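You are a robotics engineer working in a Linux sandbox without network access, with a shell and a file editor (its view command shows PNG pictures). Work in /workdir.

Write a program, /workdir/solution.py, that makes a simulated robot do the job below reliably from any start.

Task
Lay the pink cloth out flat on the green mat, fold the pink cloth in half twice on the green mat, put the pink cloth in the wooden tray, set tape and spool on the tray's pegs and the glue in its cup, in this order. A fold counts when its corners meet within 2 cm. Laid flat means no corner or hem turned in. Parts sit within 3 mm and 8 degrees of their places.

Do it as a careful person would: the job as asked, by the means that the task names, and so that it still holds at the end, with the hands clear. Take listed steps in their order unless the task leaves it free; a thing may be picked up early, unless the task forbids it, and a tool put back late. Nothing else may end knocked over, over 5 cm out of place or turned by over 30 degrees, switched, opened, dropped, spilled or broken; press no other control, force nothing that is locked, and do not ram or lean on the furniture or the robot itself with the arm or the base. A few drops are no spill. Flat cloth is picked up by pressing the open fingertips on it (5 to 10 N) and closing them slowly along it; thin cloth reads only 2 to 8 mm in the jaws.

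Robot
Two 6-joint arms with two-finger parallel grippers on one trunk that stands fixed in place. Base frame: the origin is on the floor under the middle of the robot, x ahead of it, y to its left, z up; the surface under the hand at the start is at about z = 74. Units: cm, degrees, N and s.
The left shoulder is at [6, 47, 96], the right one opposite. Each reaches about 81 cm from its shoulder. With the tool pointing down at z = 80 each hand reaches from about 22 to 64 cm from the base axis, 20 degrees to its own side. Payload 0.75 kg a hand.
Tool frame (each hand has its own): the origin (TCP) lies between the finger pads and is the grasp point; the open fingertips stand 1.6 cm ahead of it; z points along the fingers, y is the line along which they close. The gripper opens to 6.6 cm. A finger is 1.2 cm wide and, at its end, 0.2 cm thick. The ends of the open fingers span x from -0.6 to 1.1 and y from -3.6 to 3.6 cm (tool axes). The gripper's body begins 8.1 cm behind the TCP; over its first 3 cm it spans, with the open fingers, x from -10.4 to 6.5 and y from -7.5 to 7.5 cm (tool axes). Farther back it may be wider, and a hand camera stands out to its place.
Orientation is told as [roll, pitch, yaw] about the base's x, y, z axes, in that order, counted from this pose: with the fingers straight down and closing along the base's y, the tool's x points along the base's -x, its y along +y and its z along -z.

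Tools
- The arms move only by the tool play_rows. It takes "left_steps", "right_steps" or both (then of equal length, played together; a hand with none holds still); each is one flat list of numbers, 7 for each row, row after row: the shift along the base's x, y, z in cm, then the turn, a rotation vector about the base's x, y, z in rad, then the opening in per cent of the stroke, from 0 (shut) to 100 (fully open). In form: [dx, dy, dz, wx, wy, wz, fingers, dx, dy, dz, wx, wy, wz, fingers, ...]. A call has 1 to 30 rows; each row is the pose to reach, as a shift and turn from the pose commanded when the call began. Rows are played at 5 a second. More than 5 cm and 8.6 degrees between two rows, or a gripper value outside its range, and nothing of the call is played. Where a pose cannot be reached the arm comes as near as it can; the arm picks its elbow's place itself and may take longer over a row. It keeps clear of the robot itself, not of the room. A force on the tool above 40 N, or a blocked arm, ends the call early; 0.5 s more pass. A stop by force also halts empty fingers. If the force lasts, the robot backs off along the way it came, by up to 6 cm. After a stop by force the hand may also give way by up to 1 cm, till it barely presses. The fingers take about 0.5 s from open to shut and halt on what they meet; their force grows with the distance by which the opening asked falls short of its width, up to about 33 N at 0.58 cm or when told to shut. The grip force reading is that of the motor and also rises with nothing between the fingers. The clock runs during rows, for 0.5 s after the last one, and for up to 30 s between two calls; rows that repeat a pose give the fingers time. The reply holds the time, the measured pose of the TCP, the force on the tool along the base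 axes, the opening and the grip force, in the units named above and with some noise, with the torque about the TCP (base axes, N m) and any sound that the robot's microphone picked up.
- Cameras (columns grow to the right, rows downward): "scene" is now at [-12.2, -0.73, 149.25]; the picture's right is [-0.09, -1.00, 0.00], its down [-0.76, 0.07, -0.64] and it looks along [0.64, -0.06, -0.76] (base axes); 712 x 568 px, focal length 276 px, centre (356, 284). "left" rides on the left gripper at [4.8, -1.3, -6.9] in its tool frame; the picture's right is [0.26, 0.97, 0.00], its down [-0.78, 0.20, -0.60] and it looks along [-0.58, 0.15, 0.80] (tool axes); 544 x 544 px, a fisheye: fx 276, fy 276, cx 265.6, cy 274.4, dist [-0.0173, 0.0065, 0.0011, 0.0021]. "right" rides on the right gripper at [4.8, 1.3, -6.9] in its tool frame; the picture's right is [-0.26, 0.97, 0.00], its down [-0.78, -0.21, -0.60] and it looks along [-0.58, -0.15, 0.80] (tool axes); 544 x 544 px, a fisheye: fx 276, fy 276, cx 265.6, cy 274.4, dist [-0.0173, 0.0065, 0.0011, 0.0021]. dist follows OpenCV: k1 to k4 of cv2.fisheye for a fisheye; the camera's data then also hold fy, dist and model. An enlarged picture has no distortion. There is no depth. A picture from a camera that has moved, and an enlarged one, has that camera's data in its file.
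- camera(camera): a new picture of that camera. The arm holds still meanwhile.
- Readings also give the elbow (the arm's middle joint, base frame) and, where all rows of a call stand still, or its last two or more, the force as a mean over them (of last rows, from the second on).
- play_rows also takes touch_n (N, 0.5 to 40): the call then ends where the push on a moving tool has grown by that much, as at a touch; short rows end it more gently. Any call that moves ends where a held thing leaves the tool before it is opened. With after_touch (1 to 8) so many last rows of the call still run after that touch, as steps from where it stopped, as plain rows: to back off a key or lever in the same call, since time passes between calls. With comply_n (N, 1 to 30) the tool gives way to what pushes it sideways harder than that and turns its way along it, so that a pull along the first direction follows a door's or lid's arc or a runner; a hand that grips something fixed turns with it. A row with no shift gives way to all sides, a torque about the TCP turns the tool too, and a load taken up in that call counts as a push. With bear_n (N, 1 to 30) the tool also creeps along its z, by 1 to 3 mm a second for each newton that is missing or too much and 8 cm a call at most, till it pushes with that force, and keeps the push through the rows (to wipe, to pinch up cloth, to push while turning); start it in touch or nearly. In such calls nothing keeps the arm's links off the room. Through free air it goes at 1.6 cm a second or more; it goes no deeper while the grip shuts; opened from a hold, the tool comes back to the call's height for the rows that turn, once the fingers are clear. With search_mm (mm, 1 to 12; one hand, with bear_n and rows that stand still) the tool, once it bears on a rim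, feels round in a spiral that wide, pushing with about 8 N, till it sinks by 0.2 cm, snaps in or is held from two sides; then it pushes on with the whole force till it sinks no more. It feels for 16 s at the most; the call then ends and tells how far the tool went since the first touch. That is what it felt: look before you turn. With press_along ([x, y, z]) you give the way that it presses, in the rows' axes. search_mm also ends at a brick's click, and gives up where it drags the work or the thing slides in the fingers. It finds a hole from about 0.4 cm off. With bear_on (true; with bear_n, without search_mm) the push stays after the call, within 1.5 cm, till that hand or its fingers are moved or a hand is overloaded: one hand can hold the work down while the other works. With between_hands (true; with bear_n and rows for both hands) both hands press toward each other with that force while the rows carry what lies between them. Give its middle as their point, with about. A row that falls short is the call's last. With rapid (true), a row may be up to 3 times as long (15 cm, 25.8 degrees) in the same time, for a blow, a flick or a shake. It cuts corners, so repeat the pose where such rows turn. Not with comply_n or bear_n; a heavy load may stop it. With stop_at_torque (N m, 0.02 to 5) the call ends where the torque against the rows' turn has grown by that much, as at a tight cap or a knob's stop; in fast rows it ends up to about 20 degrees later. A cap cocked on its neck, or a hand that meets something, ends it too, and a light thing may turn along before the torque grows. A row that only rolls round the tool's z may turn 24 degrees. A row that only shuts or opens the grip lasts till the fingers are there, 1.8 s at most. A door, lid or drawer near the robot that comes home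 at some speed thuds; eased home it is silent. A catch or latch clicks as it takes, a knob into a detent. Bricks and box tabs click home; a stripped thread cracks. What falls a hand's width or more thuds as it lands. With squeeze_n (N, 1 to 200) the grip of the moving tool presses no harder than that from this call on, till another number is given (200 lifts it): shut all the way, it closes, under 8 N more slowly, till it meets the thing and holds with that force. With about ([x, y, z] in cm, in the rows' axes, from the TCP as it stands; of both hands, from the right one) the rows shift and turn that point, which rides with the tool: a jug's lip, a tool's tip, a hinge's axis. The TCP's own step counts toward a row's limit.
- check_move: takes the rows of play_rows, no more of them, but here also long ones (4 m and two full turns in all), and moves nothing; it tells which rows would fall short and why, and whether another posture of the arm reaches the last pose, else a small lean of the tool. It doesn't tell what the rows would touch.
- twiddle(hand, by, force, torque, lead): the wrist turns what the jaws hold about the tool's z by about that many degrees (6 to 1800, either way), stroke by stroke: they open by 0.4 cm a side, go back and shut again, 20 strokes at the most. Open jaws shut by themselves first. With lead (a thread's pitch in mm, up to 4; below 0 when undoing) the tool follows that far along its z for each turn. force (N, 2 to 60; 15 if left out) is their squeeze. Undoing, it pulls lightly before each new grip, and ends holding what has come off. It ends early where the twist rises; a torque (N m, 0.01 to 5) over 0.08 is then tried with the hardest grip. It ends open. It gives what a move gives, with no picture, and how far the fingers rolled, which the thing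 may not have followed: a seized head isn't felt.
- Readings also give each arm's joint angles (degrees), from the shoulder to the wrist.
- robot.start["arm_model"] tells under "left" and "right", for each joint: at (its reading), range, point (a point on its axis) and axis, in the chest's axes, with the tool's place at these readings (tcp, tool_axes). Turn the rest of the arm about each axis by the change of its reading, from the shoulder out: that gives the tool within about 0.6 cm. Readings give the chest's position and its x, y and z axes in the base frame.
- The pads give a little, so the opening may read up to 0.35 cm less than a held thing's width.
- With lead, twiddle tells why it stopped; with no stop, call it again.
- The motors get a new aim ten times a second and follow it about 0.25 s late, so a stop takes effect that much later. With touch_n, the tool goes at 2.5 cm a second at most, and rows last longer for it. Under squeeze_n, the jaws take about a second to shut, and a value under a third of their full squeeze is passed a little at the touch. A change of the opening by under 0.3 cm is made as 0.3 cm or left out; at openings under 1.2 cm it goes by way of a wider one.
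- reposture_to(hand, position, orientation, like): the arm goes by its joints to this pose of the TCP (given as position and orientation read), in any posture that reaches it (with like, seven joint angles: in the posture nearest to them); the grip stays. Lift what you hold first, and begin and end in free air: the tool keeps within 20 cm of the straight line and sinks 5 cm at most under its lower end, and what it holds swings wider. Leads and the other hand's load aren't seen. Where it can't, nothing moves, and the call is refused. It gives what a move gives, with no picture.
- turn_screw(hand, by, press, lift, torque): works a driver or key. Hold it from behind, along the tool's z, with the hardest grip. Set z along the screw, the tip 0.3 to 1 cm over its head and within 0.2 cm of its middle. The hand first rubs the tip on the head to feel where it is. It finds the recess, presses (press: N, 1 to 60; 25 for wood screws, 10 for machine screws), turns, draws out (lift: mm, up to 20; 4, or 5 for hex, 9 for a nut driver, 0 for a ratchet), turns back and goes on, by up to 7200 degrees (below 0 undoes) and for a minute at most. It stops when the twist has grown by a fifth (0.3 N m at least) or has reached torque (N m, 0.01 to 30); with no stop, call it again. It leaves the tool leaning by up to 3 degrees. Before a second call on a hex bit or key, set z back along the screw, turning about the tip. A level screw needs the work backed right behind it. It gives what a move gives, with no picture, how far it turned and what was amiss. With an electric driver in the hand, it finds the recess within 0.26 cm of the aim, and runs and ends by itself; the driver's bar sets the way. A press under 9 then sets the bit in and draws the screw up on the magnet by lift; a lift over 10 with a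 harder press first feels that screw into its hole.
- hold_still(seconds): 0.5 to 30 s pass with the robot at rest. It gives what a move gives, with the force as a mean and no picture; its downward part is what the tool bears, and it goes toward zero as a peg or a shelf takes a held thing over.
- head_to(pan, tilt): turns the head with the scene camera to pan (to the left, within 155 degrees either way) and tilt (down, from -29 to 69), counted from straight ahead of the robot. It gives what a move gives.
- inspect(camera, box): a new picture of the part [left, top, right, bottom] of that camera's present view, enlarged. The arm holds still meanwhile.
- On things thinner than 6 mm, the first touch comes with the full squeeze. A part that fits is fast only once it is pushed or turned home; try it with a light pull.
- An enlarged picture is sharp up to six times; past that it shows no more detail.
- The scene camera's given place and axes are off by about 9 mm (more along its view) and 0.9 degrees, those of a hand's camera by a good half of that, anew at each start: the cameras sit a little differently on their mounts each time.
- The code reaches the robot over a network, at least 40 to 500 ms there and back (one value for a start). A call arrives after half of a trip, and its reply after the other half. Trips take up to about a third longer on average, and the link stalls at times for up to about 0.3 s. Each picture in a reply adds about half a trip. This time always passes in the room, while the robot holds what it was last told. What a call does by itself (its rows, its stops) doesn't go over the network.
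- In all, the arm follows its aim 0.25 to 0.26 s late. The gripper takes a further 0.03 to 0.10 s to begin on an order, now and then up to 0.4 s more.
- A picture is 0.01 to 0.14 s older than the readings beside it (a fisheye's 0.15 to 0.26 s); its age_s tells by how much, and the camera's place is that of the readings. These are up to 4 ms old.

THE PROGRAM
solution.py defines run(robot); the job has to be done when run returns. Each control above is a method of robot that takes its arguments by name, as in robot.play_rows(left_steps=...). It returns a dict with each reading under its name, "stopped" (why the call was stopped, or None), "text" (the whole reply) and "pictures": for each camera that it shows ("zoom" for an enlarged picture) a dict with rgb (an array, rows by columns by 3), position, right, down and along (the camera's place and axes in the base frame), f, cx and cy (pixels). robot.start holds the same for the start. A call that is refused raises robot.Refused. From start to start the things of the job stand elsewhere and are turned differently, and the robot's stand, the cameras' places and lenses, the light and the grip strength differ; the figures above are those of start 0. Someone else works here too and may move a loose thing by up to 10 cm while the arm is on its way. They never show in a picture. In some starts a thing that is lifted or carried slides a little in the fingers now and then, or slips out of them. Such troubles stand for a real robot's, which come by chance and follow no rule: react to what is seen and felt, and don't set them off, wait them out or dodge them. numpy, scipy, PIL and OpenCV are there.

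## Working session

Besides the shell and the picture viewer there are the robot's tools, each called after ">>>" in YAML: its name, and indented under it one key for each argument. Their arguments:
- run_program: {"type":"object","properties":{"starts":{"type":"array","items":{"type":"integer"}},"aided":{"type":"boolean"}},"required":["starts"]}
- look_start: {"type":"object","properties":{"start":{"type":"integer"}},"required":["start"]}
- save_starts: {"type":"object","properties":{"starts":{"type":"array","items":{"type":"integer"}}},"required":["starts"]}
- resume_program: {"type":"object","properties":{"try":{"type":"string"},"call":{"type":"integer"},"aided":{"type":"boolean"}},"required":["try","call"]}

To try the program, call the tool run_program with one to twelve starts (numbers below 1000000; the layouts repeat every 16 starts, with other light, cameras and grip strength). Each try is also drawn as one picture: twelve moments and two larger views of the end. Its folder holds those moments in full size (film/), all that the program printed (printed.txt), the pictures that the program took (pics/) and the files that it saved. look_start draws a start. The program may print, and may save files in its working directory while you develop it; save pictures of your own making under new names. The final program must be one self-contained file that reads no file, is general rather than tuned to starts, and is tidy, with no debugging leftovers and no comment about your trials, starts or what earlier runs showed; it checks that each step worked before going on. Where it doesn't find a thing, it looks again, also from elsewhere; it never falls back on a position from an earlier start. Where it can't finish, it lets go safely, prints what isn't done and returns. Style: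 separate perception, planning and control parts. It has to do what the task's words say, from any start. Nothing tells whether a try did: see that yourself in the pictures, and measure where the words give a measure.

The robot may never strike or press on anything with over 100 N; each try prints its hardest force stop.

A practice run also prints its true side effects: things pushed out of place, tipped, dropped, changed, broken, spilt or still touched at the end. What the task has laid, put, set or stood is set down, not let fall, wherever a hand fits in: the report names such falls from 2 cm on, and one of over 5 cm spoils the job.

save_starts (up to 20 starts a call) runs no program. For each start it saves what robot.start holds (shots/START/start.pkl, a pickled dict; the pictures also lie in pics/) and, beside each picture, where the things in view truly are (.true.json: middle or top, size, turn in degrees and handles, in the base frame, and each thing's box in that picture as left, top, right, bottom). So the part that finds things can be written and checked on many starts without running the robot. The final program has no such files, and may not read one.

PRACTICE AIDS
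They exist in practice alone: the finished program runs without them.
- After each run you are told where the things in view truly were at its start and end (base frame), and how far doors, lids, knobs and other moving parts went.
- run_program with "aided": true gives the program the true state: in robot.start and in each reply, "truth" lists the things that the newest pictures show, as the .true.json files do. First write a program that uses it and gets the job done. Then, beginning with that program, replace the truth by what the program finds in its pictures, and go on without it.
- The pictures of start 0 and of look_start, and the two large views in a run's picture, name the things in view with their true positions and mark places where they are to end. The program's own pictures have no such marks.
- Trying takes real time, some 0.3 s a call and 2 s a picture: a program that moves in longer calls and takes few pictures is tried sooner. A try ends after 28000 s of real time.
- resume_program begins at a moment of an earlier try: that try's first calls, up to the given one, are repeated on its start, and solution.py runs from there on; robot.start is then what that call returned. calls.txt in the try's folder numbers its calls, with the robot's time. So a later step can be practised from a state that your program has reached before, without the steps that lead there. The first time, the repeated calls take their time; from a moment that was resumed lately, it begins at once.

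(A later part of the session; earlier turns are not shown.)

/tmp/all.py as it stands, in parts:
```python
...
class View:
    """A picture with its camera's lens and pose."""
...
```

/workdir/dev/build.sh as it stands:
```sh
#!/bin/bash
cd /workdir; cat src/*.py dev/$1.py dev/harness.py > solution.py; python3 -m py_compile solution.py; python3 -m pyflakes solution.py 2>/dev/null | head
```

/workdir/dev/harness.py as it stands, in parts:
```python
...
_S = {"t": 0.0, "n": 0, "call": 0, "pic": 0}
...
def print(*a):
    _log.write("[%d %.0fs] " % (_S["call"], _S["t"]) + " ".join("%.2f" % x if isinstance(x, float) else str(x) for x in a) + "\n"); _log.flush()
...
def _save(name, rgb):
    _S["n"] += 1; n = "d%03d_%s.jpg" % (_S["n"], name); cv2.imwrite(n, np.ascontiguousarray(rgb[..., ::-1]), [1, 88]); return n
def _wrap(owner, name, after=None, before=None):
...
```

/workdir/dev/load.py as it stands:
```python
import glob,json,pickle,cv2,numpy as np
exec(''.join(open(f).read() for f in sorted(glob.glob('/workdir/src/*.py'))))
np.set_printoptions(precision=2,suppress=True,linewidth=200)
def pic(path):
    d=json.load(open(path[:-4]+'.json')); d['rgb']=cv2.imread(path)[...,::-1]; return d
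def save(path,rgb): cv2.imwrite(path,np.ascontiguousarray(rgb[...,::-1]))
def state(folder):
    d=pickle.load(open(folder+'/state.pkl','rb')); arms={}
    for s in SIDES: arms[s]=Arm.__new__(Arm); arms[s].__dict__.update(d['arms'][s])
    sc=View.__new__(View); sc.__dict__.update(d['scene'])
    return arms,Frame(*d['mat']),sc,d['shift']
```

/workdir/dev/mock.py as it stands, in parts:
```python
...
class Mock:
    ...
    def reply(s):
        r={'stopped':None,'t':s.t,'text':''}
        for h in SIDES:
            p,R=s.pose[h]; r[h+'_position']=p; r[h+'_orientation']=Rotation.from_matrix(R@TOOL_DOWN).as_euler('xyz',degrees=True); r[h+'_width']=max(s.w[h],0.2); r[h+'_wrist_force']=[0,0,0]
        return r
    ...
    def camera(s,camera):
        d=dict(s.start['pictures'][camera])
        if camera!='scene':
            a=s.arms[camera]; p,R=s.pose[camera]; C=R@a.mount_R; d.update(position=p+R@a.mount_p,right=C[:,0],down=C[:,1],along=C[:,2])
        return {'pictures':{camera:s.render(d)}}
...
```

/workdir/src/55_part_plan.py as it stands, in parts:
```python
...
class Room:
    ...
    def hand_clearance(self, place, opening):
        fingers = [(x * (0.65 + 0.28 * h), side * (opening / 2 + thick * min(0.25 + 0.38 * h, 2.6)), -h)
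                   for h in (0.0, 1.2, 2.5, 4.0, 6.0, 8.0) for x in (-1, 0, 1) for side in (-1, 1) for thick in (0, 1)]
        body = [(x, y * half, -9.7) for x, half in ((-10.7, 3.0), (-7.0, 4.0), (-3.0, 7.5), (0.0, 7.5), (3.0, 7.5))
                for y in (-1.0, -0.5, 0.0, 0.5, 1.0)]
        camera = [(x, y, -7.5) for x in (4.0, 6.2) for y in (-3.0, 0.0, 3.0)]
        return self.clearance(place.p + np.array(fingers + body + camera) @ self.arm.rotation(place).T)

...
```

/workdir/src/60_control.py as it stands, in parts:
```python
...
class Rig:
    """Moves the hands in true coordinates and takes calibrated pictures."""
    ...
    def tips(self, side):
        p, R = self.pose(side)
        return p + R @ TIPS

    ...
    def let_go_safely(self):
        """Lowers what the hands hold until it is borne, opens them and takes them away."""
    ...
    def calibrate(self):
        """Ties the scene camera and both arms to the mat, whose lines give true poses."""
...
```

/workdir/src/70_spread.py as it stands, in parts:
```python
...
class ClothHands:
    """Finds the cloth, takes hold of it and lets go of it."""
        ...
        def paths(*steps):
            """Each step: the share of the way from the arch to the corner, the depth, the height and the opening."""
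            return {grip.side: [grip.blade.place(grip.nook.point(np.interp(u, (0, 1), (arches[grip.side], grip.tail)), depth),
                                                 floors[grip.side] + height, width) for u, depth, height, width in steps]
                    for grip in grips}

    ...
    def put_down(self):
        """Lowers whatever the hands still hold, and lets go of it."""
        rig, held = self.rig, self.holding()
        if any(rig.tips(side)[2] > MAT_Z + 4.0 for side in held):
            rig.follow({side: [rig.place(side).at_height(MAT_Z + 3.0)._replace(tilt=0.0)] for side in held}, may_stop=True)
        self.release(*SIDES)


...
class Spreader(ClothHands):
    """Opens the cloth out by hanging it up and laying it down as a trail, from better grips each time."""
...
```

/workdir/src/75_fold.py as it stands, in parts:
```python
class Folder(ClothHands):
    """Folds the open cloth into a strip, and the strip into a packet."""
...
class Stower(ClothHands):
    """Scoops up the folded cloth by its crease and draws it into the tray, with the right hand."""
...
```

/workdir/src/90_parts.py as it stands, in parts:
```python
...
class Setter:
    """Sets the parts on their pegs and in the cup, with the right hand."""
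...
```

```bash
cd /workdir; cat dev/harness.py dev/hooks.py dev/brief.py dev/t7.py dev/mock.py
```

```text
# ======================================================================== dev harness
import time as _time, pickle as _pickle, traceback as _tb, os as _os, glob as _glob
np.set_printoptions(precision=1, suppress=True, linewidth=250)
_log = open("log.txt", "a")
_T0 = _time.time()
_S = {"t": 0.0, "n": 0, "call": 0, "pic": 0}
_print = print
_START = _os.getcwd().split("start")[-1]
def print(*a):
    _log.write("[%d %.0fs] " % (_S["call"], _S["t"]) + " ".join("%.2f" % x if isinstance(x, float) else str(x) for x in a) + "\n"); _log.flush()
class _Robot:
    def __init__(s, r): s._r = r; s.start = r.start; s.Refused = r.Refused
    def __getattr__(s, n):
        f = getattr(s._r, n)
        def g(**k):
            r = f(**k); _S["call"] += 1; _S["t"] = r.get("t", _S["t"])
            if r.get("stopped"): print("   STOP", r["stopped"])
            if n == "play_rows":
                x = [l for l in r["text"].split("\n") if not l.startswith(("left", "right", "chest", "head", "t:", "stop"))]
                if x: print("   TEXT", x)
            if r.get("pictures"):
                _S["truth"] = r.get("truth") or []
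            return r
        return g
def _truth(name):
    x = [t for t in _S.get("truth", []) if t["name"] == name]
    return x[-1] if x else None
def _save(name, rgb):
    _S["n"] += 1; n = "d%03d_%s.jpg" % (_S["n"], name); cv2.imwrite(n, np.ascontiguousarray(rgb[..., ::-1]), [1, 88]); return n
def _wrap(owner, name, after=None, before=None):
    if not (name in owner if isinstance(owner, dict) else hasattr(owner, name)): return
    f = owner[name] if isinstance(owner, dict) else getattr(owner, name)
    def g(*a, **k):
        if before: before(*a, **k)
        r = f(*a, **k)
        if after: after(r, *a, **k)
        return r
    if isinstance(owner, dict): owner[name] = g
    else: setattr(owner, name, g)
def _dump(rig, path="state.pkl"):
    _pickle.dump(dict(arms={s: a.__dict__ for s, a in rig.arms.items()}, mat=tuple(rig.mat), scene=rig.scene.__dict__, shift=_S.get("shift", 0), empty=getattr(rig, "empty", None), tray=rig.tray and tuple(rig.tray), standing={p.name: f for p, f in rig.standing.items()}), open(path, "wb"))
def _restore(robot, run):
    d = _pickle.load(open("/workdir/runs/%s_start%s/state.pkl" % (run, _START), "rb"))
    rig = Rig.__new__(Rig); rig.robot = robot; rig.reply = robot.hold_still(seconds=0.5); rig.arms = {}
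    for s in SIDES:
        rig.arms[s] = Arm.__new__(Arm); rig.arms[s].__dict__.update(d["arms"][s])
    rig.mat = Frame(*d["mat"]); rig.scene = View.__new__(View); rig.scene.__dict__.update(d["scene"]); _S["shift"] = d["shift"]
    rig.tray = Frame(*d["tray"]) if d.get("tray") else Frame(rig.mat.to_base([7.0, -37.0]), rig.mat.yaw); rig.standing = {p: d["standing"][p.name] for p in PARTS if p.name in d.get("standing", {})}
    rig.empty = d.get("empty") or {s: 0.0 for s in SIDES}
    rig.lag = {s: np.zeros(6) for s in SIDES}; rig.opening = {s: rig.width(s) if rig.width(s) > 1.0 else 0.0 for s in SIDES}; rig.aim = {}
    for s in SIDES:
        rig.opening[s] = min(rig.opening[s], STROKE); p, R = rig.pose(s); rig.aim[s] = Place(p, bearing(R[:, 1]) - 90.0)
    _S["rig"] = rig
    return rig
def _draw(o, view, centre, half):
    if half == 36.0: return
    top = TopView(view, o.middle if o else centre, 27 if not o or o.area > 400 else 16, MAT_Z + .3, .12 if not o or o.area > 400 else .071)
    im = top.rgb.copy()
    if o:
        for c in o.corners():
            cv2.line(im, *[tuple(top.to_pixels(p).round().astype(int).tolist()) for p in (c.xy, c.xy + 1.5 * c.inward)], (0, 0, 255), 1)
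    t = _truth("pink cloth")
    if t:
        for i, c in enumerate(t["own_corners"]):
            u = top.to_pixels(np.array(c[:2]) + _S.get("shift", 0)).round().astype(int).tolist(); cv2.circle(im, u, 4, (255, 255, 0), 1); cv2.putText(im, str(i), (u[0] + 5, u[1]), 0, .4, (255, 255, 0))
    name = _save("scene", im); _S["im"] = (top, im, name)
    print("  look", name, o and "cover %.2f" % (o.area / CLOTH ** 2), t and t["own_corners"], t and t["lies_open"])
_wrap(globals(), "find_cloth", lambda o, view, centre, half, *a, **k: _draw(o, view, centre, half))
def _mark(w, outline, places, opening, *a, **k):
    top, im, name = _S["im"]
    for p in places.values():
        for k in (1, -1): cv2.circle(im, top.to_pixels(p.p[:2] + k * toward(p.heading + 90.0) * opening / 2).round().astype(int).tolist(), 3, (0, 255, 255), -1)
    cv2.imwrite(name, np.ascontiguousarray(im[..., ::-1]))
_wrap(ClothHands, "hover", None, _mark)
def _cal_after(r, rig):
    t = _truth("green mat"); _S["rig"] = rig
    if t: _S["shift"] = rig.mat.origin - t["top"][:2]
    print("calibrated", rig.mat, _S.get("shift"), [len(a.sightings) for a in rig.arms.values()], getattr(rig, "empty", None)); _dump(rig)
_wrap(Rig, "calibrate", _cal_after)
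if _os.path.exists("/workdir/dev/hooks.py"): exec(open("/workdir/dev/hooks.py").read())
_run = run
def run(robot):
    try: _run(_Robot(robot))
    except Exception: print(_tb.format_exc()); _print("EXC", _tb.format_exc()[-200:])
    if "rig" in _S: _dump(_S["rig"])
    print("real time %.0f" % (_time.time() - _T0))
np.set_printoptions(precision=2, suppress=True, linewidth=250)
def _tc():
    t = _truth("pink cloth"); return t and np.array(t["own_corners"]) + at(_S.get("shift", np.zeros(2)), -74.3)
def _g(g): return (g.side, "B%+d/%d" % (g.blade.roll, g.blade.heading) if g.blade else "P", g.stand.p[:2], round(g.stand.heading), round(g.stand.tilt), round(float(g.cost), 1))
_wrap(ClothHands, "take", lambda r, w, o, grips, *a, **k: print("  take", [_g(g) for g in grips], "->", r, [w.rig.width(s) for s in SIDES]))
_wrap(Pair, "stretch", lambda r, p, most: print("   stretched %.1f -> %.1f" % (_S["span"], p.span)), lambda p, most: _S.update(span=p.span))
def _stage(w, *a, _n=""):
    if _S["t"] > globals().get("_LIMIT", 1e9) and _n in ("find_diagonal", "lay_from_end"): raise SystemError("time")
    print("STAGE", _n, [w.rig.width(s) for s in SIDES])
for _c, _ns in ((Spreader, "find_diagonal trail lay_out lay_from_end"), (Folder, "fold_once turn_strip take_crease_end turn_over"), (Stower, "take_packet draw_into fetch"), (Setter, "run")):
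    for _n in _ns.split(): _wrap(_c, _n, None, lambda w, *a, _n=_n: _stage(w, _n=_n))
_wrap(globals(), "open_ends", lambda r, o, *a: print("   hems", [(round(wrap(bearing(h.second.xy - h.first.xy) - 90.0)), round(float(h.doubt), 1)) for h in find_hems(o)[:4]]))
def _shape(s): return "cover %.3f sides %s diag %s dents %s cham %s ext %.1f mid %s" % (s.cover, s.sides, s.diagonals, s.dents, s.chamfers, s.extent, s.corners.mean(0))
def _flat_after(r, w, s):
    c = _tc(); x = ""
    if c is not None:
        i = [int(np.argmin(np.linalg.norm(c[:, :2] - p, axis=1))) for p in s.corners]; c = c[i]; _S["order"] = i
        x = "TRUE open %s sides %s z %s err %s" % (_truth("pink cloth")["lies_open"], np.linalg.norm(c - np.roll(c, -1, 0), axis=1).round(1), c[:, 2].round(1), (s.corners - c[:, :2]).round(1).tolist())
    if s.cover > 0.6: print("  flat?", r, "flaw %.2f" % s.flaw_as_open(), _shape(s), x)
_wrap(Spreader, "is_flat", _flat_after)
def _fold_after(r, s, folds):
    c = _tc(); x = ""
    if c is not None:
        c = c[_S.get("order", [0, 1, 2, 3])]; d = np.linalg.norm(c[:, None] - c, axis=2)
        x = "TRUE gap %.1f" % (np.sort(d, 1)[:, 1].max() if folds == 1 else d.max()) + " far-near L %s R %s" % ((c[0] - c[1]).round(1), (c[3] - c[2]).round(1)) + (" L-R %s" % ((c[0] + c[1] - c[2] - c[3]) / 2).round(1) if folds == 2 else "")
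    print("  folded?", folds, "flaw %.2f" % r, _shape(s), x)
_wrap(Sheet, "flaw_as_folded", _fold_after)
def _zoom(w, *a):
    if not globals().get("_ZOOM"): return
    o = find_cloth(w.rig.table_view(np.array([47.0, -12.0]), (25.0, 45.0)), np.array([47.0, -12.0]), 36.0)
    if o: _save("zoom", w.rig.table_view(o.middle, np.ptp(o.points, axis=0) / 2 + 2.0, 1.0).rgb)
for _c, _n in ((Folder, "fold_once"), (Folder, "turn_over")): _wrap(_c, _n, lambda r, w, *a: _zoom(w))
_wrap(Stower, "is_stowed", lambda r, w, *a: print("STOWED", r))
_PN = {'tape': 'narrow green tape roll', 'spool': 'copper wire spool', 'glue': 'small white glue bottle'}
def _show_part(view, part, foot, axis, text):
    t = _truth(_PN[part.name]); im = view.rgb.copy(); lean = Rotation.align_vectors([axis], [UP])[0].as_matrix()
    for u in view.pixels(foot + rings_seen(part, part.rims, (view.p - foot) @ lean, 24)[0] @ lean.T): cv2.circle(im, u.round().astype(int).tolist(), 1, (255, 0, 255), -1)
    if _S.get("tray"):
        for u in view.pixels(np.array([at(_S["tray"].to_base(p), TRAY_Z) for p in [(TRAY_NEAR, y) for y in range(-12, 13)] + [(x, y) for x in range(-21, -12) for y in (-12.5, 12.5)]])): cv2.circle(im, u.round().astype(int).tolist(), 1, (0, 255, 255), -1)
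    print("   fit", part.name, _save(part.name, im), text, "axis", np.degrees(axis[:2]), "local", _S.get("tray") and _S["tray"].to_local(foot) - part.seat, "z %.2f" % foot[2], "truth", t and (t["centre"], t["tilt"]))
_wrap(globals(), "fit_part", lambda r, view, part, foot, axes, spread: view.lens is not None and spread is not UPRIGHT and _show_part(view, part, r[0], r[1], "moved %s share %.2f" % (r[0] - foot, r[2])))
_wrap(globals(), "refit_part", lambda r, view, part, e: _show_part(view, part, e if r is None else r, UP, "refit %s" % (None if r is None else r - e)))
def _tray_after(r, view, tray):
    if r: _S["tray"] = r
    if view.lens is not None: print("   tray", r and (r.origin - tray.origin, round(r.yaw - tray.yaw, 2)))
_wrap(globals(), "fit_tray", _tray_after)
_wrap(Rig, "survey", lambda r, w: print("SURVEY", w.tray, [(p.name, w.tray.to_local(f) - p.seat, _truth(_PN[p.name]) and (_truth(_PN[p.name])["centre"], _truth(_PN[p.name])["tilt"])) for p, f in w.standing.items()]))
_wrap(Room, "grasp", lambda r, room, part, foot: print("  grasp", part.name, r, "clear %.2f" % room.hand_clearance(r, grasp_opening(part))))
_wrap(Setter, "pick", lambda r, w, *a: print("  picked", w.rig.width("right"), r))
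_wrap(Setter, "insert", lambda r, w, *a: print("  inserted", r))
_wrap(Rig, "sink", lambda r, rig, side, *a, **k: print("     sink", r, rig.tips(side) - rig.aim[side].p, rig.reply[side + "_wrist_force"], rig.width(side)))
import sys,re
for d in sys.argv[1:]:
    out=[]
    for l in open(d+'/log.txt'):
        l=l.strip()
        m=re.match(r'\[(\d+) (\d+)s\]\s+(.*)',l)
        if not m:
            if 'Error' in l: out.append('<'+l[:60]+'>')
            continue
        c,t,x=m.groups()
        if x.startswith('look'):
            p=x.split(); last=f"{p[1][1:4]}:{p[3] if len(p)>3 else ''}"
            if '-q' not in sys.argv: out.append(last)
        elif x.startswith('take'):
            out.append(''.join(a.upper()+b.lower() for a,b in re.findall(r"\('(.)\w+', '(.)",x))+('+' if '-> True' in x else '-'+x[x.rfind('['):].replace(' ','')))
        elif x.startswith('STAGE'):
            n=x.split()[1]; out.append((f"\n  [{c} {t}s] " if n in('find_diagonal','lay_from_end','fold_once','take_packet','run') else '')+{'find_diagonal':'HEAP','lay_from_end':'END','take_open_corners':'arch','take_crease_end':'crease','turn_over':'flip','turn_strip':'rot','run':'PARTS'}.get(n,n))
        elif x.startswith('flat?'): g=re.search(r'TRUE.*sides \[([^\]]*)\]',x); out.append('FLAT='+x.split()[3]+x.split()[1][0]+(g and '(%.1f)'%min(map(float,g.group(1).split())) or ''))
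        elif x.startswith('folded?'): g=re.search(r'gap ([\d.]+)',x); out.append('F%s=%s(%s)'%(x.split()[1],x.split()[3],g and g.group(1)))
        elif x.startswith(('STOP','spreading','start','stow','sett','gave','folding','STOWED')): out.append('<'+x[:70]+'>')
        elif x.startswith('inserted'): out.append('ins'+x.split()[1][0])
        elif x.startswith('real'): out.append(f'end {t}s')
    print('==',d,' '.join(out))
exec(open('/workdir/dev/mock.py').read())
import traceback,time
def G(g): return g and (g.side, "B%+d/%d" % (g.blade.roll, g.blade.heading) if g.blade else "P", g.stand.p[:2], round(g.stand.heading), round(g.stand.tilt), round(float(g.cost), 1))
for n in (0,3):
    m,rig=mock_rig(n); rig.scene=View(m.start['pictures']['scene'])
    print(rig.mat)
    sp=Spreader(rig,False); m.poly=square(sp.goal); sp.run(); sheet=Sheet(sp.look(),rig.mat); print(sheet.sides, sheet.flaw_as_open())
    def attempt(f,*a):
        t=time.time(); m.t=0
        try: r=f(*a); print(f.__name__,'ok',round(m.t), '%.1fs'%(time.time()-t), m.worst); m.worst={}; return r
        except (Trouble,Spoilt) as t: print(f.__name__,'TROUBLE',t)
        except Exception: traceback.print_exc()
    rooms=lambda: {s:rig.room(s) for s in SIDES}
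    for c in ((47,-2),(45,-10),(42,5),(50,8)):
      for ang in (0,20,40,-20,-40):
        m.poly=(np.array(square((0,0)))@turn('z',ang)[:2,:2].T+c).tolist(); o=sp.look(); g=end_grips(rooms(),o); print(c,ang,g and [G(x) for x in g])
    m.poly=square(sp.goal); o=sp.look()
    attempt(sp.lay_from_end,o,end_grips(rooms(),o))
    far=[plan_bite(rig.room(s),o,Nook(sheet.corners[k],np.array([-1.,0]),sheet.inwards[j])) for s,k,j in (('left',0,0),('right',3,2))]; print([G(x) for x in far])
    if all(far): attempt(sp.lay_from_end,o,far)
    m.poly=[[66,13],[47,12],[30,-11],[52,-8]]
    k=attempt(sp.find_diagonal,sp.look()); attempt(sp.lay_out,k); sp.put_down()
    m.poly=square(sp.goal)
    f=Folder(rig,1.0)
    attempt(f.fold_once,sheet)
    m.poly=square((45.5,-5.5),8.75,17.5); strip=Sheet(f.look(),rig.mat); print(strip.flaw_as_folded(1))
    attempt(f.turn_strip,strip,np.array([46.5,-3]))
    m.poly=square((46.5,-3),17.5,8.75); strip=Sheet(f.look(),rig.mat); print(strip.flaw_as_folded(1))
    attempt(f.fold_again,strip)
    m.poly=square((45,-3),8.75); p=Sheet(f.look(),rig.mat); print(p.flaw_as_folded(2))
    s=Stower(rig); attempt(s.take_packet,p)
    attempt(s.draw_into,rig.tray); attempt(s.fetch,p.outline,rig.tray)
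exec(open('/workdir/dev/load.py').read())
class Mock:
    """Perfect arms and a flat polygon for cloth."""
    class Refused(Exception): pass
    def __init__(s, n):
        s.start=pickle.load(open(f'/workdir/shots/{n}/start.pkl','rb')); s.arms={h:Arm(h,s.start) for h in SIDES}
        s.pose={h:s.arms[h].read_pose(s.start) for h in SIDES}; s.w={h:6.6 for h in SIDES}; s.t=0; s.poly=None; s.worst={}; s.taut=29
    def reply(s):
        r={'stopped':None,'t':s.t,'text':''}
        for h in SIDES:
            p,R=s.pose[h]; r[h+'_position']=p; r[h+'_orientation']=Rotation.from_matrix(R@TOOL_DOWN).as_euler('xyz',degrees=True); r[h+'_width']=max(s.w[h],0.2); r[h+'_wrist_force']=[0,0,0]
        return r
    def hold_still(s,seconds): return s.reply()
    def play_rows(s,left_steps=None,right_steps=None,bear_n=None,press_along=None,**k):
        for h,rows in (('left',left_steps),('right',right_steps)):
            if rows is None: continue
            rows=np.reshape(rows,(-1,7)); assert len(rows)<=30; p0,R0=s.pose[h]; a=s.arms[h]
            for r in rows:
                p,R=p0+r[:3],turn_by(r[3:6])@R0; assert norm(p-s.pose[h][0])<=5 and norm(turn_vector(R@s.pose[h][1].T))<=np.radians(8.6) and 0<=r[6]<=100
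                q=a.inverse(p,R); miss=norm(a.forward(q)[0]-p); q=np.degrees(q)
                if miss>0.5 or abs(q[4])>120 or q[4]<3 or abs(q[3])>100 or q[1]<-20 or q[1]>100: s.worst[(h,*np.round(p/5)*5)]=(round(miss,1),q.round())
                s.pose[h]=(p,R); s.w[h]=r[6]*.066
            if press_along is not None and press_along[1]:
                d=norm(s.pose['left'][0]-s.pose['right'][0]); s.pose[h]=(s.pose[h][0]+np.array(press_along)*np.clip(s.taut-d,0,4.5),s.pose[h][1])
        s.t+=len(left_steps or right_steps)/7*.2+.7
        return s.reply()
    def render(s,d):
        v=View(d); h,w=v.rgb.shape[:2]; g=v.on_level(np.mgrid[:w,:h].T,CLOTH_Z)
        m=cv2.fillPoly(np.zeros((1200,2000),np.uint8),[((np.array(s.poly)+[0,100])*10).round().astype(int)[:,::-1]],1)
        m=cv2.remap(m,(g[...,1]*10+1000).astype(np.float32),(g[...,0]*10).astype(np.float32),0)
        return dict(d,rgb=np.where(m[...,None]>0,[240,120,150],[90,90,90]).astype(np.uint8))
    def camera(s,camera):
        d=dict(s.start['pictures'][camera])
        if camera!='scene':
            a=s.arms[camera]; p,R=s.pose[camera]; C=R@a.mount_R; d.update(position=p+R@a.mount_p,right=C[:,0],down=C[:,1],along=C[:,2])
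        return {'pictures':{camera:s.render(d)}}
    def inspect(s,camera,box): return {'pictures':{'zoom':s.camera(camera)['pictures'][camera]}}
def mock_rig(n):
    m=Mock(n); rig=Rig(m); rig.mat=find_mat(rig.scene); rig.tray=Frame(rig.mat.to_base([7,-37]),rig.mat.yaw); rig.standing={p:at(rig.mat.to_base([-19,y]),74) for p,y in zip(PARTS,(-30,-37,-45))}; rig.survey=lambda: None; rig.park(*SIDES); return m,rig
def square(c,h=17.5,hy=None): return [[c[0]+i*h,c[1]+j*(hy or h)] for i,j in ((1,1),(-1,1),(-1,-1),(1,-1))]
```

```bash
cd /workdir; sed -i 's/find_diagonal trail lay_out lay_from_end/find_diagonal trail find_end lay_from_end/' dev/hooks.py
sed -i 's/k=attempt(sp.find_diagonal,sp.look()); attempt(sp.lay_out,k); sp.put_down()/attempt(sp.find_diagonal,sp.look()); sp.clean=sp.clean or ["left"]; attempt(sp.find_end); sp.put_down()/' dev/t7.py
cat >> dev/hooks.py <<'EOF'
def _hand_pic(rig, sides, name):
    if not globals().get("_HANDPICS"): return ""
    keep = _S.get("truth")
    names = [_save(name + "_" + s[0], cv2.resize(View(rig.robot.camera(camera=s)["pictures"][s]).rgb[130:490, 90:450], (300, 300), interpolation=cv2.INTER_AREA)) for s in sides]
    _S["truth"] = keep
    return names
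def _st(rig, sides): return [(s[0], rig.tips(s), np.array(rig.reply[s + "_wrist_force"])) for s in sides]
_wrap(Rig, "press", lambda r, rig, slides, f: print("     pressed", r, _st(rig, slides), _hand_pic(rig, slides, "in")), lambda rig, slides, f: print("     mouth", _st(rig, slides), list(slides.values()), _hand_pic(rig, slides, "mouth")))
def _clear_after(r, rig, paths, *a, **k):
    if "right" in paths and rig.tray is not None:
        room = rig.room("right"); room.posts = room.posts[:-2]
        c = min(room.hand_clearance(p, rig.opening["right"]) for p in paths["right"])
        if c < 0.3: print("     TIGHT %.1f" % c, [p.p for p in paths["right"]][-2:])
_wrap(Rig, "follow", _clear_after)
EOF
cat > dev/f1.py <<'EOF'
_LIMIT = 400
_ZOOM = True
_HANDPICS = True
def run(robot):
    rig = Rig(robot)
    rig.calibrate()
    try:
        Spreader(rig, False).run()
        try:
            Folder(rig, 1.0).run()
        except Spoilt as t:
            print("starting over (not really)", t)
            if "2 folds" not in str(t): raise
        Stower(rig).run(5.0)
    except (SystemError, Spoilt, Trouble) as t:
        print("gave up cloth", repr(t))
        ClothHands(rig).put_down()
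    try: Setter(rig).run()
    except Trouble as t: print("gave up", t); rig.let_go_safely()
EOF
python3 dev/t7.py 2>&1 | cut -c1-260 | tail -42
```

```text
0.4900280718748711
fold_again ok 60 0.5s {}
0.6402241156363147
take_packet ok 13 0.1s {}
draw_into ok 14 0.1s {}
fetch ok 6 0.0s {}
Frame(origin=array([50.63, -9.16]), yaw=0.8593693706337291)
[35.39 35.26 35.38 35.36] 0.2586919196447985
(47, -2) 0 [('left', 'B-45/-1', array([35.12, 13.11]), -91, 0, 0.3), ('right', 'B+45/0', array([ 34.8 , -16.47]), 91, 0, 0.3)]
(47, -2) 20 [('left', 'B-36/4', array([30.67,  8.15]), -70, 0, 1.0), ('right', 'B+45/18', array([ 40.89, -20.17]), 109, 0, 0.4)]
(47, -2) 40 [('left', 'P', array([29.78,  3.56]), -51, 0, 0.1), ('right', 'P', array([ 49.24, -19.96]), 131, 0, 0.6)]
(47, -2) -20 [('left', 'B-45/-19', array([40.93, 16.28]), -109, 0, 0.4), ('right', 'B+36/-5', array([ 30.68, -12.13]), 69, 0, 1.0)]
(47, -2) -40 [('left', 'P', array([49.49, 15.84]), -131, 0, 0.6), ('right', 'P', array([29.95, -7.53]), 51, 0, 0.0)]
(45, -10) 0 [('left', 'B-45/1', array([32.91,  5.23]), -88, 0, 0.2), ('right', 'B+45/0', array([ 32.87, -24.73]), 89, 0, 0.3)]
(45, -10) 20 [('left', 'B-45/19', array([51.43,  7.98]), -70, 6, 0.4), ('right', 'B+45/-11', array([ 61.35, -19.23]), 94, 36, 2.9)]
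(45, -10) 40 [('left', 'P', array([28.03, -4.37]), -50, 0, 0.1), ('right', 'P', array([ 47.57, -27.61]), 129, 0, 0.7)]
(45, -10) -20 [('left', 'P', array([41.12,  7.45]), -110, 0, 0.4), ('right', 'P', array([ 30.84, -20.84]), 70, 0, 0.1)]
(45, -10) -40 [('left', 'P', array([47.46,  7.78]), -131, 0, 0.5), ('right', 'P', array([ 28.15, -15.59]), 49, 0, 0.0)]
(42, 5) 0 [('left', 'B-45/0', array([30.04, 20.16]), -90, 0, 0.3), ('right', 'B+36/0', array([29.77, -9.29]), 89, 0, 0.6)]
(42, 5) 20 [('left', 'P', array([27.86, 15.91]), -70, 0, 0.1), ('right', 'P', array([ 38.28, -12.43]), 110, 0, 0.4)]
(42, 5) 40 None
(42, 5) -20 [('left', 'B-45/10', array([58.57, 14.4 ]), -95, 26, 2.5), ('right', 'B+45/-19', array([ 48.36, -13.32]), 70, 0, 0.2)]
(42, 5) -40 None
(50, 8) 0 [('left', 'B-45/0', array([38.01, 23.12]), -89, 0, 0.3), ('right', 'B+45/1', array([37.73, -7.42]), 91, 0, 0.3)]
(50, 8) 20 [('left', 'B-45/5', array([33.61, 18.14]), -69, 0, 0.6), ('right', 'B+45/18', array([ 44.22, -10.06]), 108, 0, 0.4)]
(50, 8) 40 [('left', 'B-36/11', array([30.86, 11.99]), -49, 0, 1.5), ('right', 'B+36/39', array([ 50.47, -11.37]), 130, 0, 1.0)]
(50, 8) -20 [('left', 'B-45/-18', array([44.18, 26.24]), -109, 0, 0.5), ('right', 'B+45/-6', array([33.55, -1.74]), 69, 0, 0.6)]
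(50, 8) -40 [('left', 'B-45/-40', array([50.53, 27.45]), 49, 0, 0.7), ('right', 'B+36/-9', array([31.  ,  4.01]), 51, 0, 1.5)]
lay_from_end ok 53 0.3s {('left', np.float64(30.0), np.float64(10.0), np.float64(75.0)): (0.0, array([ -41.,   45.,  109., -100.,   33.,   51.]))}
[('left', 'B-45/15', array([59.98,  8.15]), -75, 32, 2.0), ('right', 'B+36/0', array([ 59.82, -19.72]), 90, 14, 1.2)]
lay_from_end ok 51 0.3s {}
find_diagonal TROUBLE the cloth has slipped out
find_end TROUBLE the cloth has slipped out
fold_once ok 46 0.4s {('left', np.float64(30.0), np.float64(10.0), np.float64(75.0)): (0.0, array([ -41.,   45.,  109., -101.,   33.,   51.]))}
0.29633038499311226
turn_strip ok 20 0.2s {}
0.5015388392791316
fold_again ok 60 0.5s {('left', np.float64(30.0), np.float64(5.0), np.float64(75.0)): (0.0, array([ -48.,   48.,  102., -101.,   29.,   44.]))}
0.5441989091650045
take_packet ok 13 0.1s {}
draw_into ok 14 0.1s {}
fetch ok 6 0.0s {}
```

```bash
cd /workdir; dev/build.sh f1
```

```text
(no output)
```

>>> run_program:
  starts: [0,1,2,3,4,5,6,7,8,9,10,11]
  aided: true

```text
start 0: the program ran to its end; ended at 542 s after 221 calls; force stops 0; side effects: none; picture: runs/118_start0/film.png
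truly, at the start (base frame, cm): pink cloth middle [48.3, 33.6, 76.1], its own corners [[37.5, 38.9, 75.9], [41.9, 29.7, 75.0], [42.6, 21.3, 76.7], [56.2, 37.4, 74.1]], 23% lying open; green mat top [49.0, -10.0, 74.2], turned -90.0 degrees; wooden tray top [56.0, -47.0, 74.5], turned -90.0 degrees; narrow green tape roll middle [29.1, -37.7, 74.8], turned 178.0 degrees; copper wire spool middle [29.8, -47.5, 76.0], turned -67.0 degrees; small white glue bottle middle [42.5, -64.5, 78.7], turned -23.0 degrees; wooden tray middle [51.5, -47.0, 75.7], turned -90.0 degrees
truly, at the end (base frame, cm): pink cloth middle [50.0, -5.9, 74.4], its own corners [[31.3, -22.5, 74.3], [66.4, -23.5, 75.5], [67.2, 11.0, 75.5], [34.7, 12.9, 74.4]], 97% lying open; green mat top [49.0, -10.0, 74.2], turned -90.0 degrees; wooden tray top [56.6, -47.7, 74.5], turned -89.0 degrees; narrow green tape roll middle [39.2, -39.6, 75.3], turned 177.0 degrees; copper wire spool middle [39.2, -47.8, 76.5], turned -72.0 degrees; small white glue bottle middle [39.4, -55.7, 79.2], turned -26.0 degrees; wooden tray middle [52.1, -47.7, 75.7], turned -89.0 degrees

start 1: the program ran to its end; ended at 819 s after 335 calls; force stops 0; side effects: none; picture: runs/118_start1/film.png
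truly, at the start (base frame, cm): pink cloth middle [45.9, 35.7, 76.7], its own corners [[35.0, 41.4, 74.1], [40.2, 32.4, 77.1], [40.0, 25.0, 74.1], [53.9, 41.6, 74.1]], 23% lying open; green mat top [44.0, -5.0, 74.2], turned -90.0 degrees; wooden tray top [51.0, -42.0, 74.5], turned -90.0 degrees; narrow green tape roll middle [24.0, -33.5, 74.8], turned -177.0 degrees; copper wire spool middle [24.8, -43.6, 76.0], turned -179.0 degrees; small white glue bottle middle [25.1, -55.1, 78.7], turned 149.0 degrees; wooden tray middle [46.5, -42.0, 75.7], turned -90.0 degrees
truly, at the end (base frame, cm): pink cloth middle [57.6, 2.1, 75.0], its own corners [[64.6, 12.3, 77.5], [40.5, 3.6, 74.3], [67.6, -12.0, 74.3], [53.0, 3.8, 75.5]], 40% lying open; green mat top [44.0, -5.0, 74.2], turned -90.0 degrees; wooden tray top [51.0, -41.6, 74.5], turned -91.0 degrees; narrow green tape roll middle [33.8, -33.3, 75.3], turned -176.0 degrees; copper wire spool middle [33.7, -41.4, 76.5], turned -178.0 degrees; small white glue bottle middle [33.6, -49.3, 79.2], turned 150.0 degrees; wooden tray middle [46.5, -41.6, 75.7], turned -91.0 degrees

start 2: the program ran to its end; ended at 693 s after 291 calls; force stops 5, the hardest at 54 N; side effects: none; picture: runs/118_start2/film.png
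truly, at the start (base frame, cm): pink cloth middle [48.4, 31.3, 76.6], its own corners [[42.0, 41.1, 74.6], [41.3, 31.9, 75.2], [39.2, 21.7, 75.8], [56.8, 34.5, 74.1]], 26% lying open; green mat top [49.0, -10.0, 74.2], turned -90.0 degrees; wooden tray top [56.0, -47.0, 74.5], turned -90.0 degrees; narrow green tape roll middle [30.1, -37.9, 74.8], turned 178.0 degrees; copper wire spool middle [27.9, -45.9, 76.0], turned -173.0 degrees; small white glue bottle middle [29.2, -61.4, 78.7], turned -124.0 degrees; wooden tray middle [51.5, -47.0, 75.7], turned -90.0 degrees
truly, at the end (base frame, cm): pink cloth middle [55.5, 3.2, 74.7], its own corners [[41.9, 18.6, 74.7], [42.8, -9.4, 76.8], [60.3, -15.8, 74.3], [55.8, 16.1, 75.0]], 60% lying open; green mat top [49.0, -10.0, 74.2], turned -90.0 degrees; wooden tray top [55.3, -47.1, 74.5], turned -90.0 degrees; narrow green tape roll middle [37.9, -39.0, 75.3], turned 137.0 degrees; copper wire spool middle [38.0, -47.2, 76.5], turned -168.0 degrees; small white glue bottle middle [38.0, -55.2, 79.2], turned -119.0 degrees; wooden tray middle [50.8, -47.1, 75.7], turned -90.0 degrees

start 3: the program ran to its end; ended at 642 s after 262 calls; force stops 2, the hardest at 40 N; side effects: none; picture: runs/118_start3/film.png
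truly, at the start (base frame, cm): pink cloth middle [55.5, 30.5, 76.4], its own corners [[46.3, 37.8, 74.1], [49.5, 27.9, 76.2], [46.9, 21.9, 74.4], [62.0, 33.1, 77.7]], 19% lying open; green mat top [49.0, -10.0, 74.2], turned -90.0 degrees; wooden tray top [56.0, -47.0, 74.5], turned -90.0 degrees; narrow green tape roll middle [28.9, -39.4, 74.8], turned -175.0 degrees; copper wire spool middle [28.7, -46.6, 76.0], turned 172.0 degrees; small white glue bottle middle [39.8, -63.7, 78.7], turned 152.0 degrees; wooden tray middle [51.5, -47.0, 75.7], turned -90.0 degrees
truly, at the end (base frame, cm): pink cloth middle [52.7, -3.0, 74.6], its own corners [[40.0, -23.5, 75.0], [37.8, 7.1, 74.3], [66.0, 10.9, 77.7], [60.3, -14.3, 74.3]], 71% lying open; green mat top [49.0, -10.0, 74.2], turned -90.0 degrees; wooden tray top [55.4, -47.1, 74.5], turned -90.0 degrees; narrow green tape roll middle [38.1, -38.8, 75.3], turned -174.0 degrees; copper wire spool middle [38.1, -47.1, 76.5], turned 171.0 degrees; small white glue bottle middle [38.0, -55.0, 79.2], turned 152.0 degrees; wooden tray middle [50.9, -47.1, 75.7], turned -90.0 degrees

start 4: the program ran to its end; ended at 607 s after 300 calls; force stops 3, the hardest at 50 N; side effects: none; picture: runs/118_start4/film.png
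truly, at the start (base frame, cm): pink cloth middle [44.1, 36.0, 76.5], its own corners [[38.2, 45.6, 74.2], [38.7, 35.5, 74.1], [34.3, 26.9, 74.1], [50.5, 38.9, 74.0]], 27% lying open; green mat top [44.0, -5.0, 74.2], turned -90.0 degrees; wooden tray top [51.0, -42.0, 74.5], turned -90.0 degrees; narrow green tape roll middle [25.0, -32.5, 74.8], turned -180.0 degrees; copper wire spool middle [23.3, -39.9, 76.0], turned 179.0 degrees; small white glue bottle middle [24.5, -50.5, 78.7], turned 43.0 degrees; wooden tray middle [46.5, -42.0, 75.7], turned -90.0 degrees
truly, at the end (base frame, cm): pink cloth middle [46.9, -3.2, 74.4], its own corners [[64.9, 4.9, 74.7], [30.1, 4.1, 74.3], [29.8, -0.5, 74.5], [64.3, -1.3, 74.5]], 50% lying open; green mat top [44.0, -5.0, 74.2], turned -90.0 degrees; wooden tray top [51.1, -41.9, 74.5], turned -90.0 degrees; narrow green tape roll middle [33.8, -33.6, 75.3], turned 164.0 degrees; copper wire spool middle [33.8, -41.8, 76.5], turned 179.0 degrees; small white glue bottle middle [33.7, -49.7, 79.2], turned 43.0 degrees; wooden tray middle [46.6, -41.9, 75.7], turned -90.0 degrees

start 5: the program ran to its end; ended at 540 s after 232 calls; force stops 0; side effects: none; picture: runs/118_start5/film.png
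truly, at the start (base frame, cm): pink cloth middle [38.0, 35.4, 76.5], its own corners [[31.1, 45.6, 74.8], [32.3, 35.2, 76.5], [29.1, 24.3, 75.2], [49.7, 37.7, 74.1]], 27% lying open; green mat top [44.0, -5.0, 74.2], turned -90.0 degrees; wooden tray top [51.0, -42.0, 74.5], turned -90.0 degrees; narrow green tape roll middle [24.4, -36.3, 74.8], turned 173.0 degrees; copper wire spool middle [24.1, -59.1, 76.0], turned -120.0 degrees; small white glue bottle middle [24.8, -43.7, 78.7], turned 142.0 degrees; wooden tray middle [46.5, -42.0, 75.7], turned -90.0 degrees
truly, at the end (base frame, cm): pink cloth middle [54.1, 0.6, 74.5], its own corners [[60.5, -16.9, 75.1], [62.2, 14.5, 74.3], [39.0, 19.1, 74.3], [37.5, -16.7, 74.5]], 79% lying open; green mat top [44.0, -5.0, 74.2], turned -90.0 degrees; wooden tray top [50.6, -41.8, 74.5], turned -91.0 degrees; narrow green tape roll middle [33.4, -33.4, 75.3], turned 142.0 degrees; copper wire spool middle [33.3, -41.6, 76.5], turned -120.0 degrees; small white glue bottle middle [33.2, -49.5, 79.2], turned 142.0 degrees; wooden tray middle [46.1, -41.8, 75.7], turned -91.0 degrees

start 6: the program ran to its end; ended at 714 s after 298 calls; force stops 1, the hardest at 40 N; side effects: none; picture: runs/118_start6/film.png
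truly, at the start (base frame, cm): pink cloth middle [49.2, 29.6, 76.6], its own corners [[41.3, 37.7, 74.5], [43.7, 28.7, 74.2], [40.0, 22.9, 76.0], [56.9, 32.6, 74.1]], 23% lying open; green mat top [49.0, -10.0, 74.2], turned -90.0 degrees; wooden tray top [56.0, -47.0, 74.5], turned -90.0 degrees; narrow green tape roll middle [30.2, -39.7, 74.8], turned -180.0 degrees; copper wire spool middle [30.4, -46.4, 76.0], turned 176.0 degrees; small white glue bottle middle [28.7, -62.5, 78.7], turned 161.0 degrees; wooden tray middle [51.5, -47.0, 75.7], turned -90.0 degrees
truly, at the end (base frame, cm): pink cloth middle [53.4, 1.8, 74.8], its own corners [[65.3, -14.0, 75.6], [57.2, 12.0, 74.3], [42.4, 22.6, 74.1], [38.5, -1.7, 74.6]], 59% lying open; green mat top [49.0, -10.0, 74.2], turned -90.0 degrees; wooden tray top [55.2, -46.9, 74.5], turned -90.0 degrees; narrow green tape roll middle [37.8, -38.9, 75.3], turned -135.0 degrees; copper wire spool middle [37.8, -47.1, 76.5], turned 177.0 degrees; small white glue bottle middle [37.9, -55.0, 79.2], turned 154.0 degrees; wooden tray middle [50.7, -47.0, 75.7], turned -90.0 degrees

start 7: the program ran to its end; ended at 454 s after 206 calls; force stops 2, the hardest at 40 N; side effects: none; picture: runs/118_start7/film.png
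truly, at the start (base frame, cm): pink cloth middle [47.5, 32.1, 76.5], its own corners [[36.7, 33.5, 74.3], [43.6, 27.7, 74.1], [43.6, 23.8, 74.6], [50.9, 37.3, 74.1]], 20% lying open; green mat top [49.0, -10.0, 74.2], turned -90.0 degrees; wooden tray top [56.0, -47.0, 74.5], turned -90.0 degrees; narrow green tape roll middle [29.9, -39.7, 74.8], turned -175.0 degrees; copper wire spool middle [30.6, -46.9, 76.0], turned 172.0 degrees; small white glue bottle middle [30.0, -54.9, 78.7], turned -167.0 degrees; wooden tray middle [51.5, -47.0, 75.7], turned -90.0 degrees
truly, at the end (base frame, cm): pink cloth middle [46.9, -8.0, 74.4], its own corners [[64.9, 9.6, 74.3], [63.2, -25.8, 74.3], [28.9, -25.2, 74.3], [30.0, 8.3, 74.3]], 94% lying open; green mat top [49.0, -10.0, 74.2], turned -90.0 degrees; wooden tray top [55.5, -47.2, 74.5], turned -90.0 degrees; narrow green tape roll middle [38.2, -39.1, 75.3], turned -131.0 degrees; copper wire spool middle [38.1, -47.3, 76.5], turned 142.0 degrees; small white glue bottle middle [38.1, -55.2, 79.2], turned -167.0 degrees; wooden tray middle [51.0, -47.2, 75.7], turned -90.0 degrees

start 8: the program ran to its end; ended at 786 s after 382 calls; force stops 11, the hardest at 52 N; side effects: none; picture: runs/118_start8/film.png
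truly, at the start (base frame, cm): pink cloth middle [53.9, 31.2, 76.5], its own corners [[45.2, 40.0, 74.8], [48.9, 30.3, 75.6], [44.3, 20.4, 75.1], [58.6, 35.4, 75.2]], 24% lying open; green mat top [49.0, -10.0, 74.2], turned -90.0 degrees; wooden tray top [56.0, -47.0, 74.5], turned -90.0 degrees; narrow green tape roll middle [29.6, -40.5, 74.8], turned 172.0 degrees; copper wire spool middle [29.0, -49.8, 76.0], turned -179.0 degrees; small white glue bottle middle [30.4, -55.7, 78.7], turned -61.0 degrees; wooden tray middle [51.5, -47.0, 75.7], turned -90.0 degrees
truly, at the end (base frame, cm): pink cloth middle [45.5, -2.9, 74.4], its own corners [[62.1, 6.3, 74.4], [63.0, 6.4, 74.3], [28.8, 4.9, 74.8], [27.9, 3.6, 75.3]], 50% lying open; green mat top [49.0, -10.0, 74.2], turned -90.0 degrees; wooden tray top [55.6, -47.2, 74.5], turned -90.0 degrees; narrow green tape roll middle [38.3, -38.9, 75.3], turned 168.0 degrees; copper wire spool middle [38.3, -47.2, 76.5], turned -91.0 degrees; small white glue bottle middle [38.2, -55.1, 79.2], turned -62.0 degrees; wooden tray middle [51.1, -47.2, 75.7], turned -90.0 degrees

start 9: the program ran to its end; ended at 506 s after 241 calls; force stops 1, the hardest at 55 N; side effects: none; picture: runs/118_start9/film.png
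truly, at the start (base frame, cm): pink cloth middle [45.2, 39.9, 76.3], its own corners [[34.0, 44.1, 74.2], [43.3, 36.9, 74.1], [43.8, 32.3, 77.2], [51.1, 48.9, 74.1]], 26% lying open; green mat top [44.0, -5.0, 74.2], turned -90.0 degrees; wooden tray top [51.0, -42.0, 74.5], turned -90.0 degrees; narrow green tape roll middle [24.6, -33.8, 74.8], turned -164.0 degrees; copper wire spool middle [24.6, -42.4, 76.0], turned 148.0 degrees; small white glue bottle middle [23.8, -52.7, 78.7], turned -32.0 degrees; wooden tray middle [46.5, -42.0, 75.7], turned -90.0 degrees
truly, at the end (base frame, cm): pink cloth middle [47.4, -1.2, 74.3], its own corners [[28.5, -17.4, 74.3], [31.4, 17.9, 74.3], [66.5, 14.3, 74.8], [63.8, -19.5, 74.3]], 98% lying open; green mat top [44.0, -5.0, 74.2], turned -90.0 degrees; wooden tray top [51.1, -42.2, 74.5], turned -91.0 degrees; narrow green tape roll middle [33.9, -33.9, 75.3], turned -164.0 degrees; copper wire spool middle [33.8, -42.1, 76.5], turned 147.0 degrees; small white glue bottle middle [33.7, -50.0, 79.2], turned -32.0 degrees; wooden tray middle [46.6, -42.1, 75.7], turned -91.0 degrees

start 10: the program ran to its end; ended at 514 s after 238 calls; force stops 4, the hardest at 55 N; side effects: none; picture: runs/118_start10/film.png
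truly, at the start (base frame, cm): pink cloth middle [56.3, 28.9, 76.4], its own corners [[45.7, 35.5, 74.3], [50.3, 27.9, 75.8], [50.6, 16.2, 74.1], [67.4, 33.9, 74.1]], 28% lying open; green mat top [49.0, -10.0, 74.2], turned -90.0 degrees; wooden tray top [56.0, -47.0, 74.5], turned -90.0 degrees; narrow green tape roll middle [28.9, -38.6, 74.8], turned -180.0 degrees; copper wire spool middle [29.8, -46.6, 76.0], turned 174.0 degrees; small white glue bottle middle [29.4, -64.0, 78.7], turned 61.0 degrees; wooden tray middle [51.5, -47.0, 75.7], turned -90.0 degrees
truly, at the end (base frame, cm): pink cloth middle [49.0, -5.7, 74.4], its own corners [[32.3, 11.4, 75.8], [66.4, 10.5, 76.0], [65.4, -23.9, 74.3], [31.3, -22.0, 74.3]], 96% lying open; green mat top [49.0, -10.0, 74.2], turned -90.0 degrees; wooden tray top [55.6, -47.2, 74.5], turned -90.0 degrees; narrow green tape roll middle [38.2, -39.1, 75.3], turned -149.0 degrees; copper wire spool middle [38.2, -47.3, 76.5], turned 166.0 degrees; small white glue bottle middle [38.3, -55.3, 79.2], turned 61.0 degrees; wooden tray middle [51.1, -47.2, 75.7], turned -90.0 degrees

start 11: the program ran to its end; ended at 599 s after 340 calls; force stops 1, the hardest at 42 N; side effects: none; picture: runs/118_start11/film.png
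truly, at the start (base frame, cm): pink cloth middle [43.0, 37.2, 76.3], its own corners [[36.2, 46.3, 74.1], [37.0, 36.9, 74.1], [33.9, 26.6, 74.8], [50.1, 39.8, 74.1]], 25% lying open; green mat top [44.0, -5.0, 74.2], turned -90.0 degrees; wooden tray top [51.0, -42.0, 74.5], turned -90.0 degrees; narrow green tape roll middle [24.5, -34.2, 74.8], turned -173.0 degrees; copper wire spool middle [24.7, -44.7, 76.0], turned 174.0 degrees; small white glue bottle middle [33.7, -58.9, 78.7], turned -114.0 degrees; wooden tray middle [46.5, -42.0, 75.7], turned -90.0 degrees
truly, at the end (base frame, cm): pink cloth middle [49.6, 12.9, 75.5], its own corners [[56.8, 9.0, 74.3], [48.4, 20.6, 74.7], [58.0, 14.8, 74.3], [41.4, 6.7, 74.3]], 29% lying open; green mat top [44.0, -5.0, 74.2], turned -90.0 degrees; wooden tray top [51.2, -41.2, 74.5], turned -92.0 degrees; narrow green tape roll middle [34.1, -32.4, 75.3], turned -175.0 degrees; copper wire spool middle [33.9, -40.6, 76.5], turned 163.0 degrees; small white glue bottle middle [33.8, -51.4, 79.4], turned -127.0 degrees; wooden tray middle [46.7, -41.0, 75.7], turned -92.0 degrees
```

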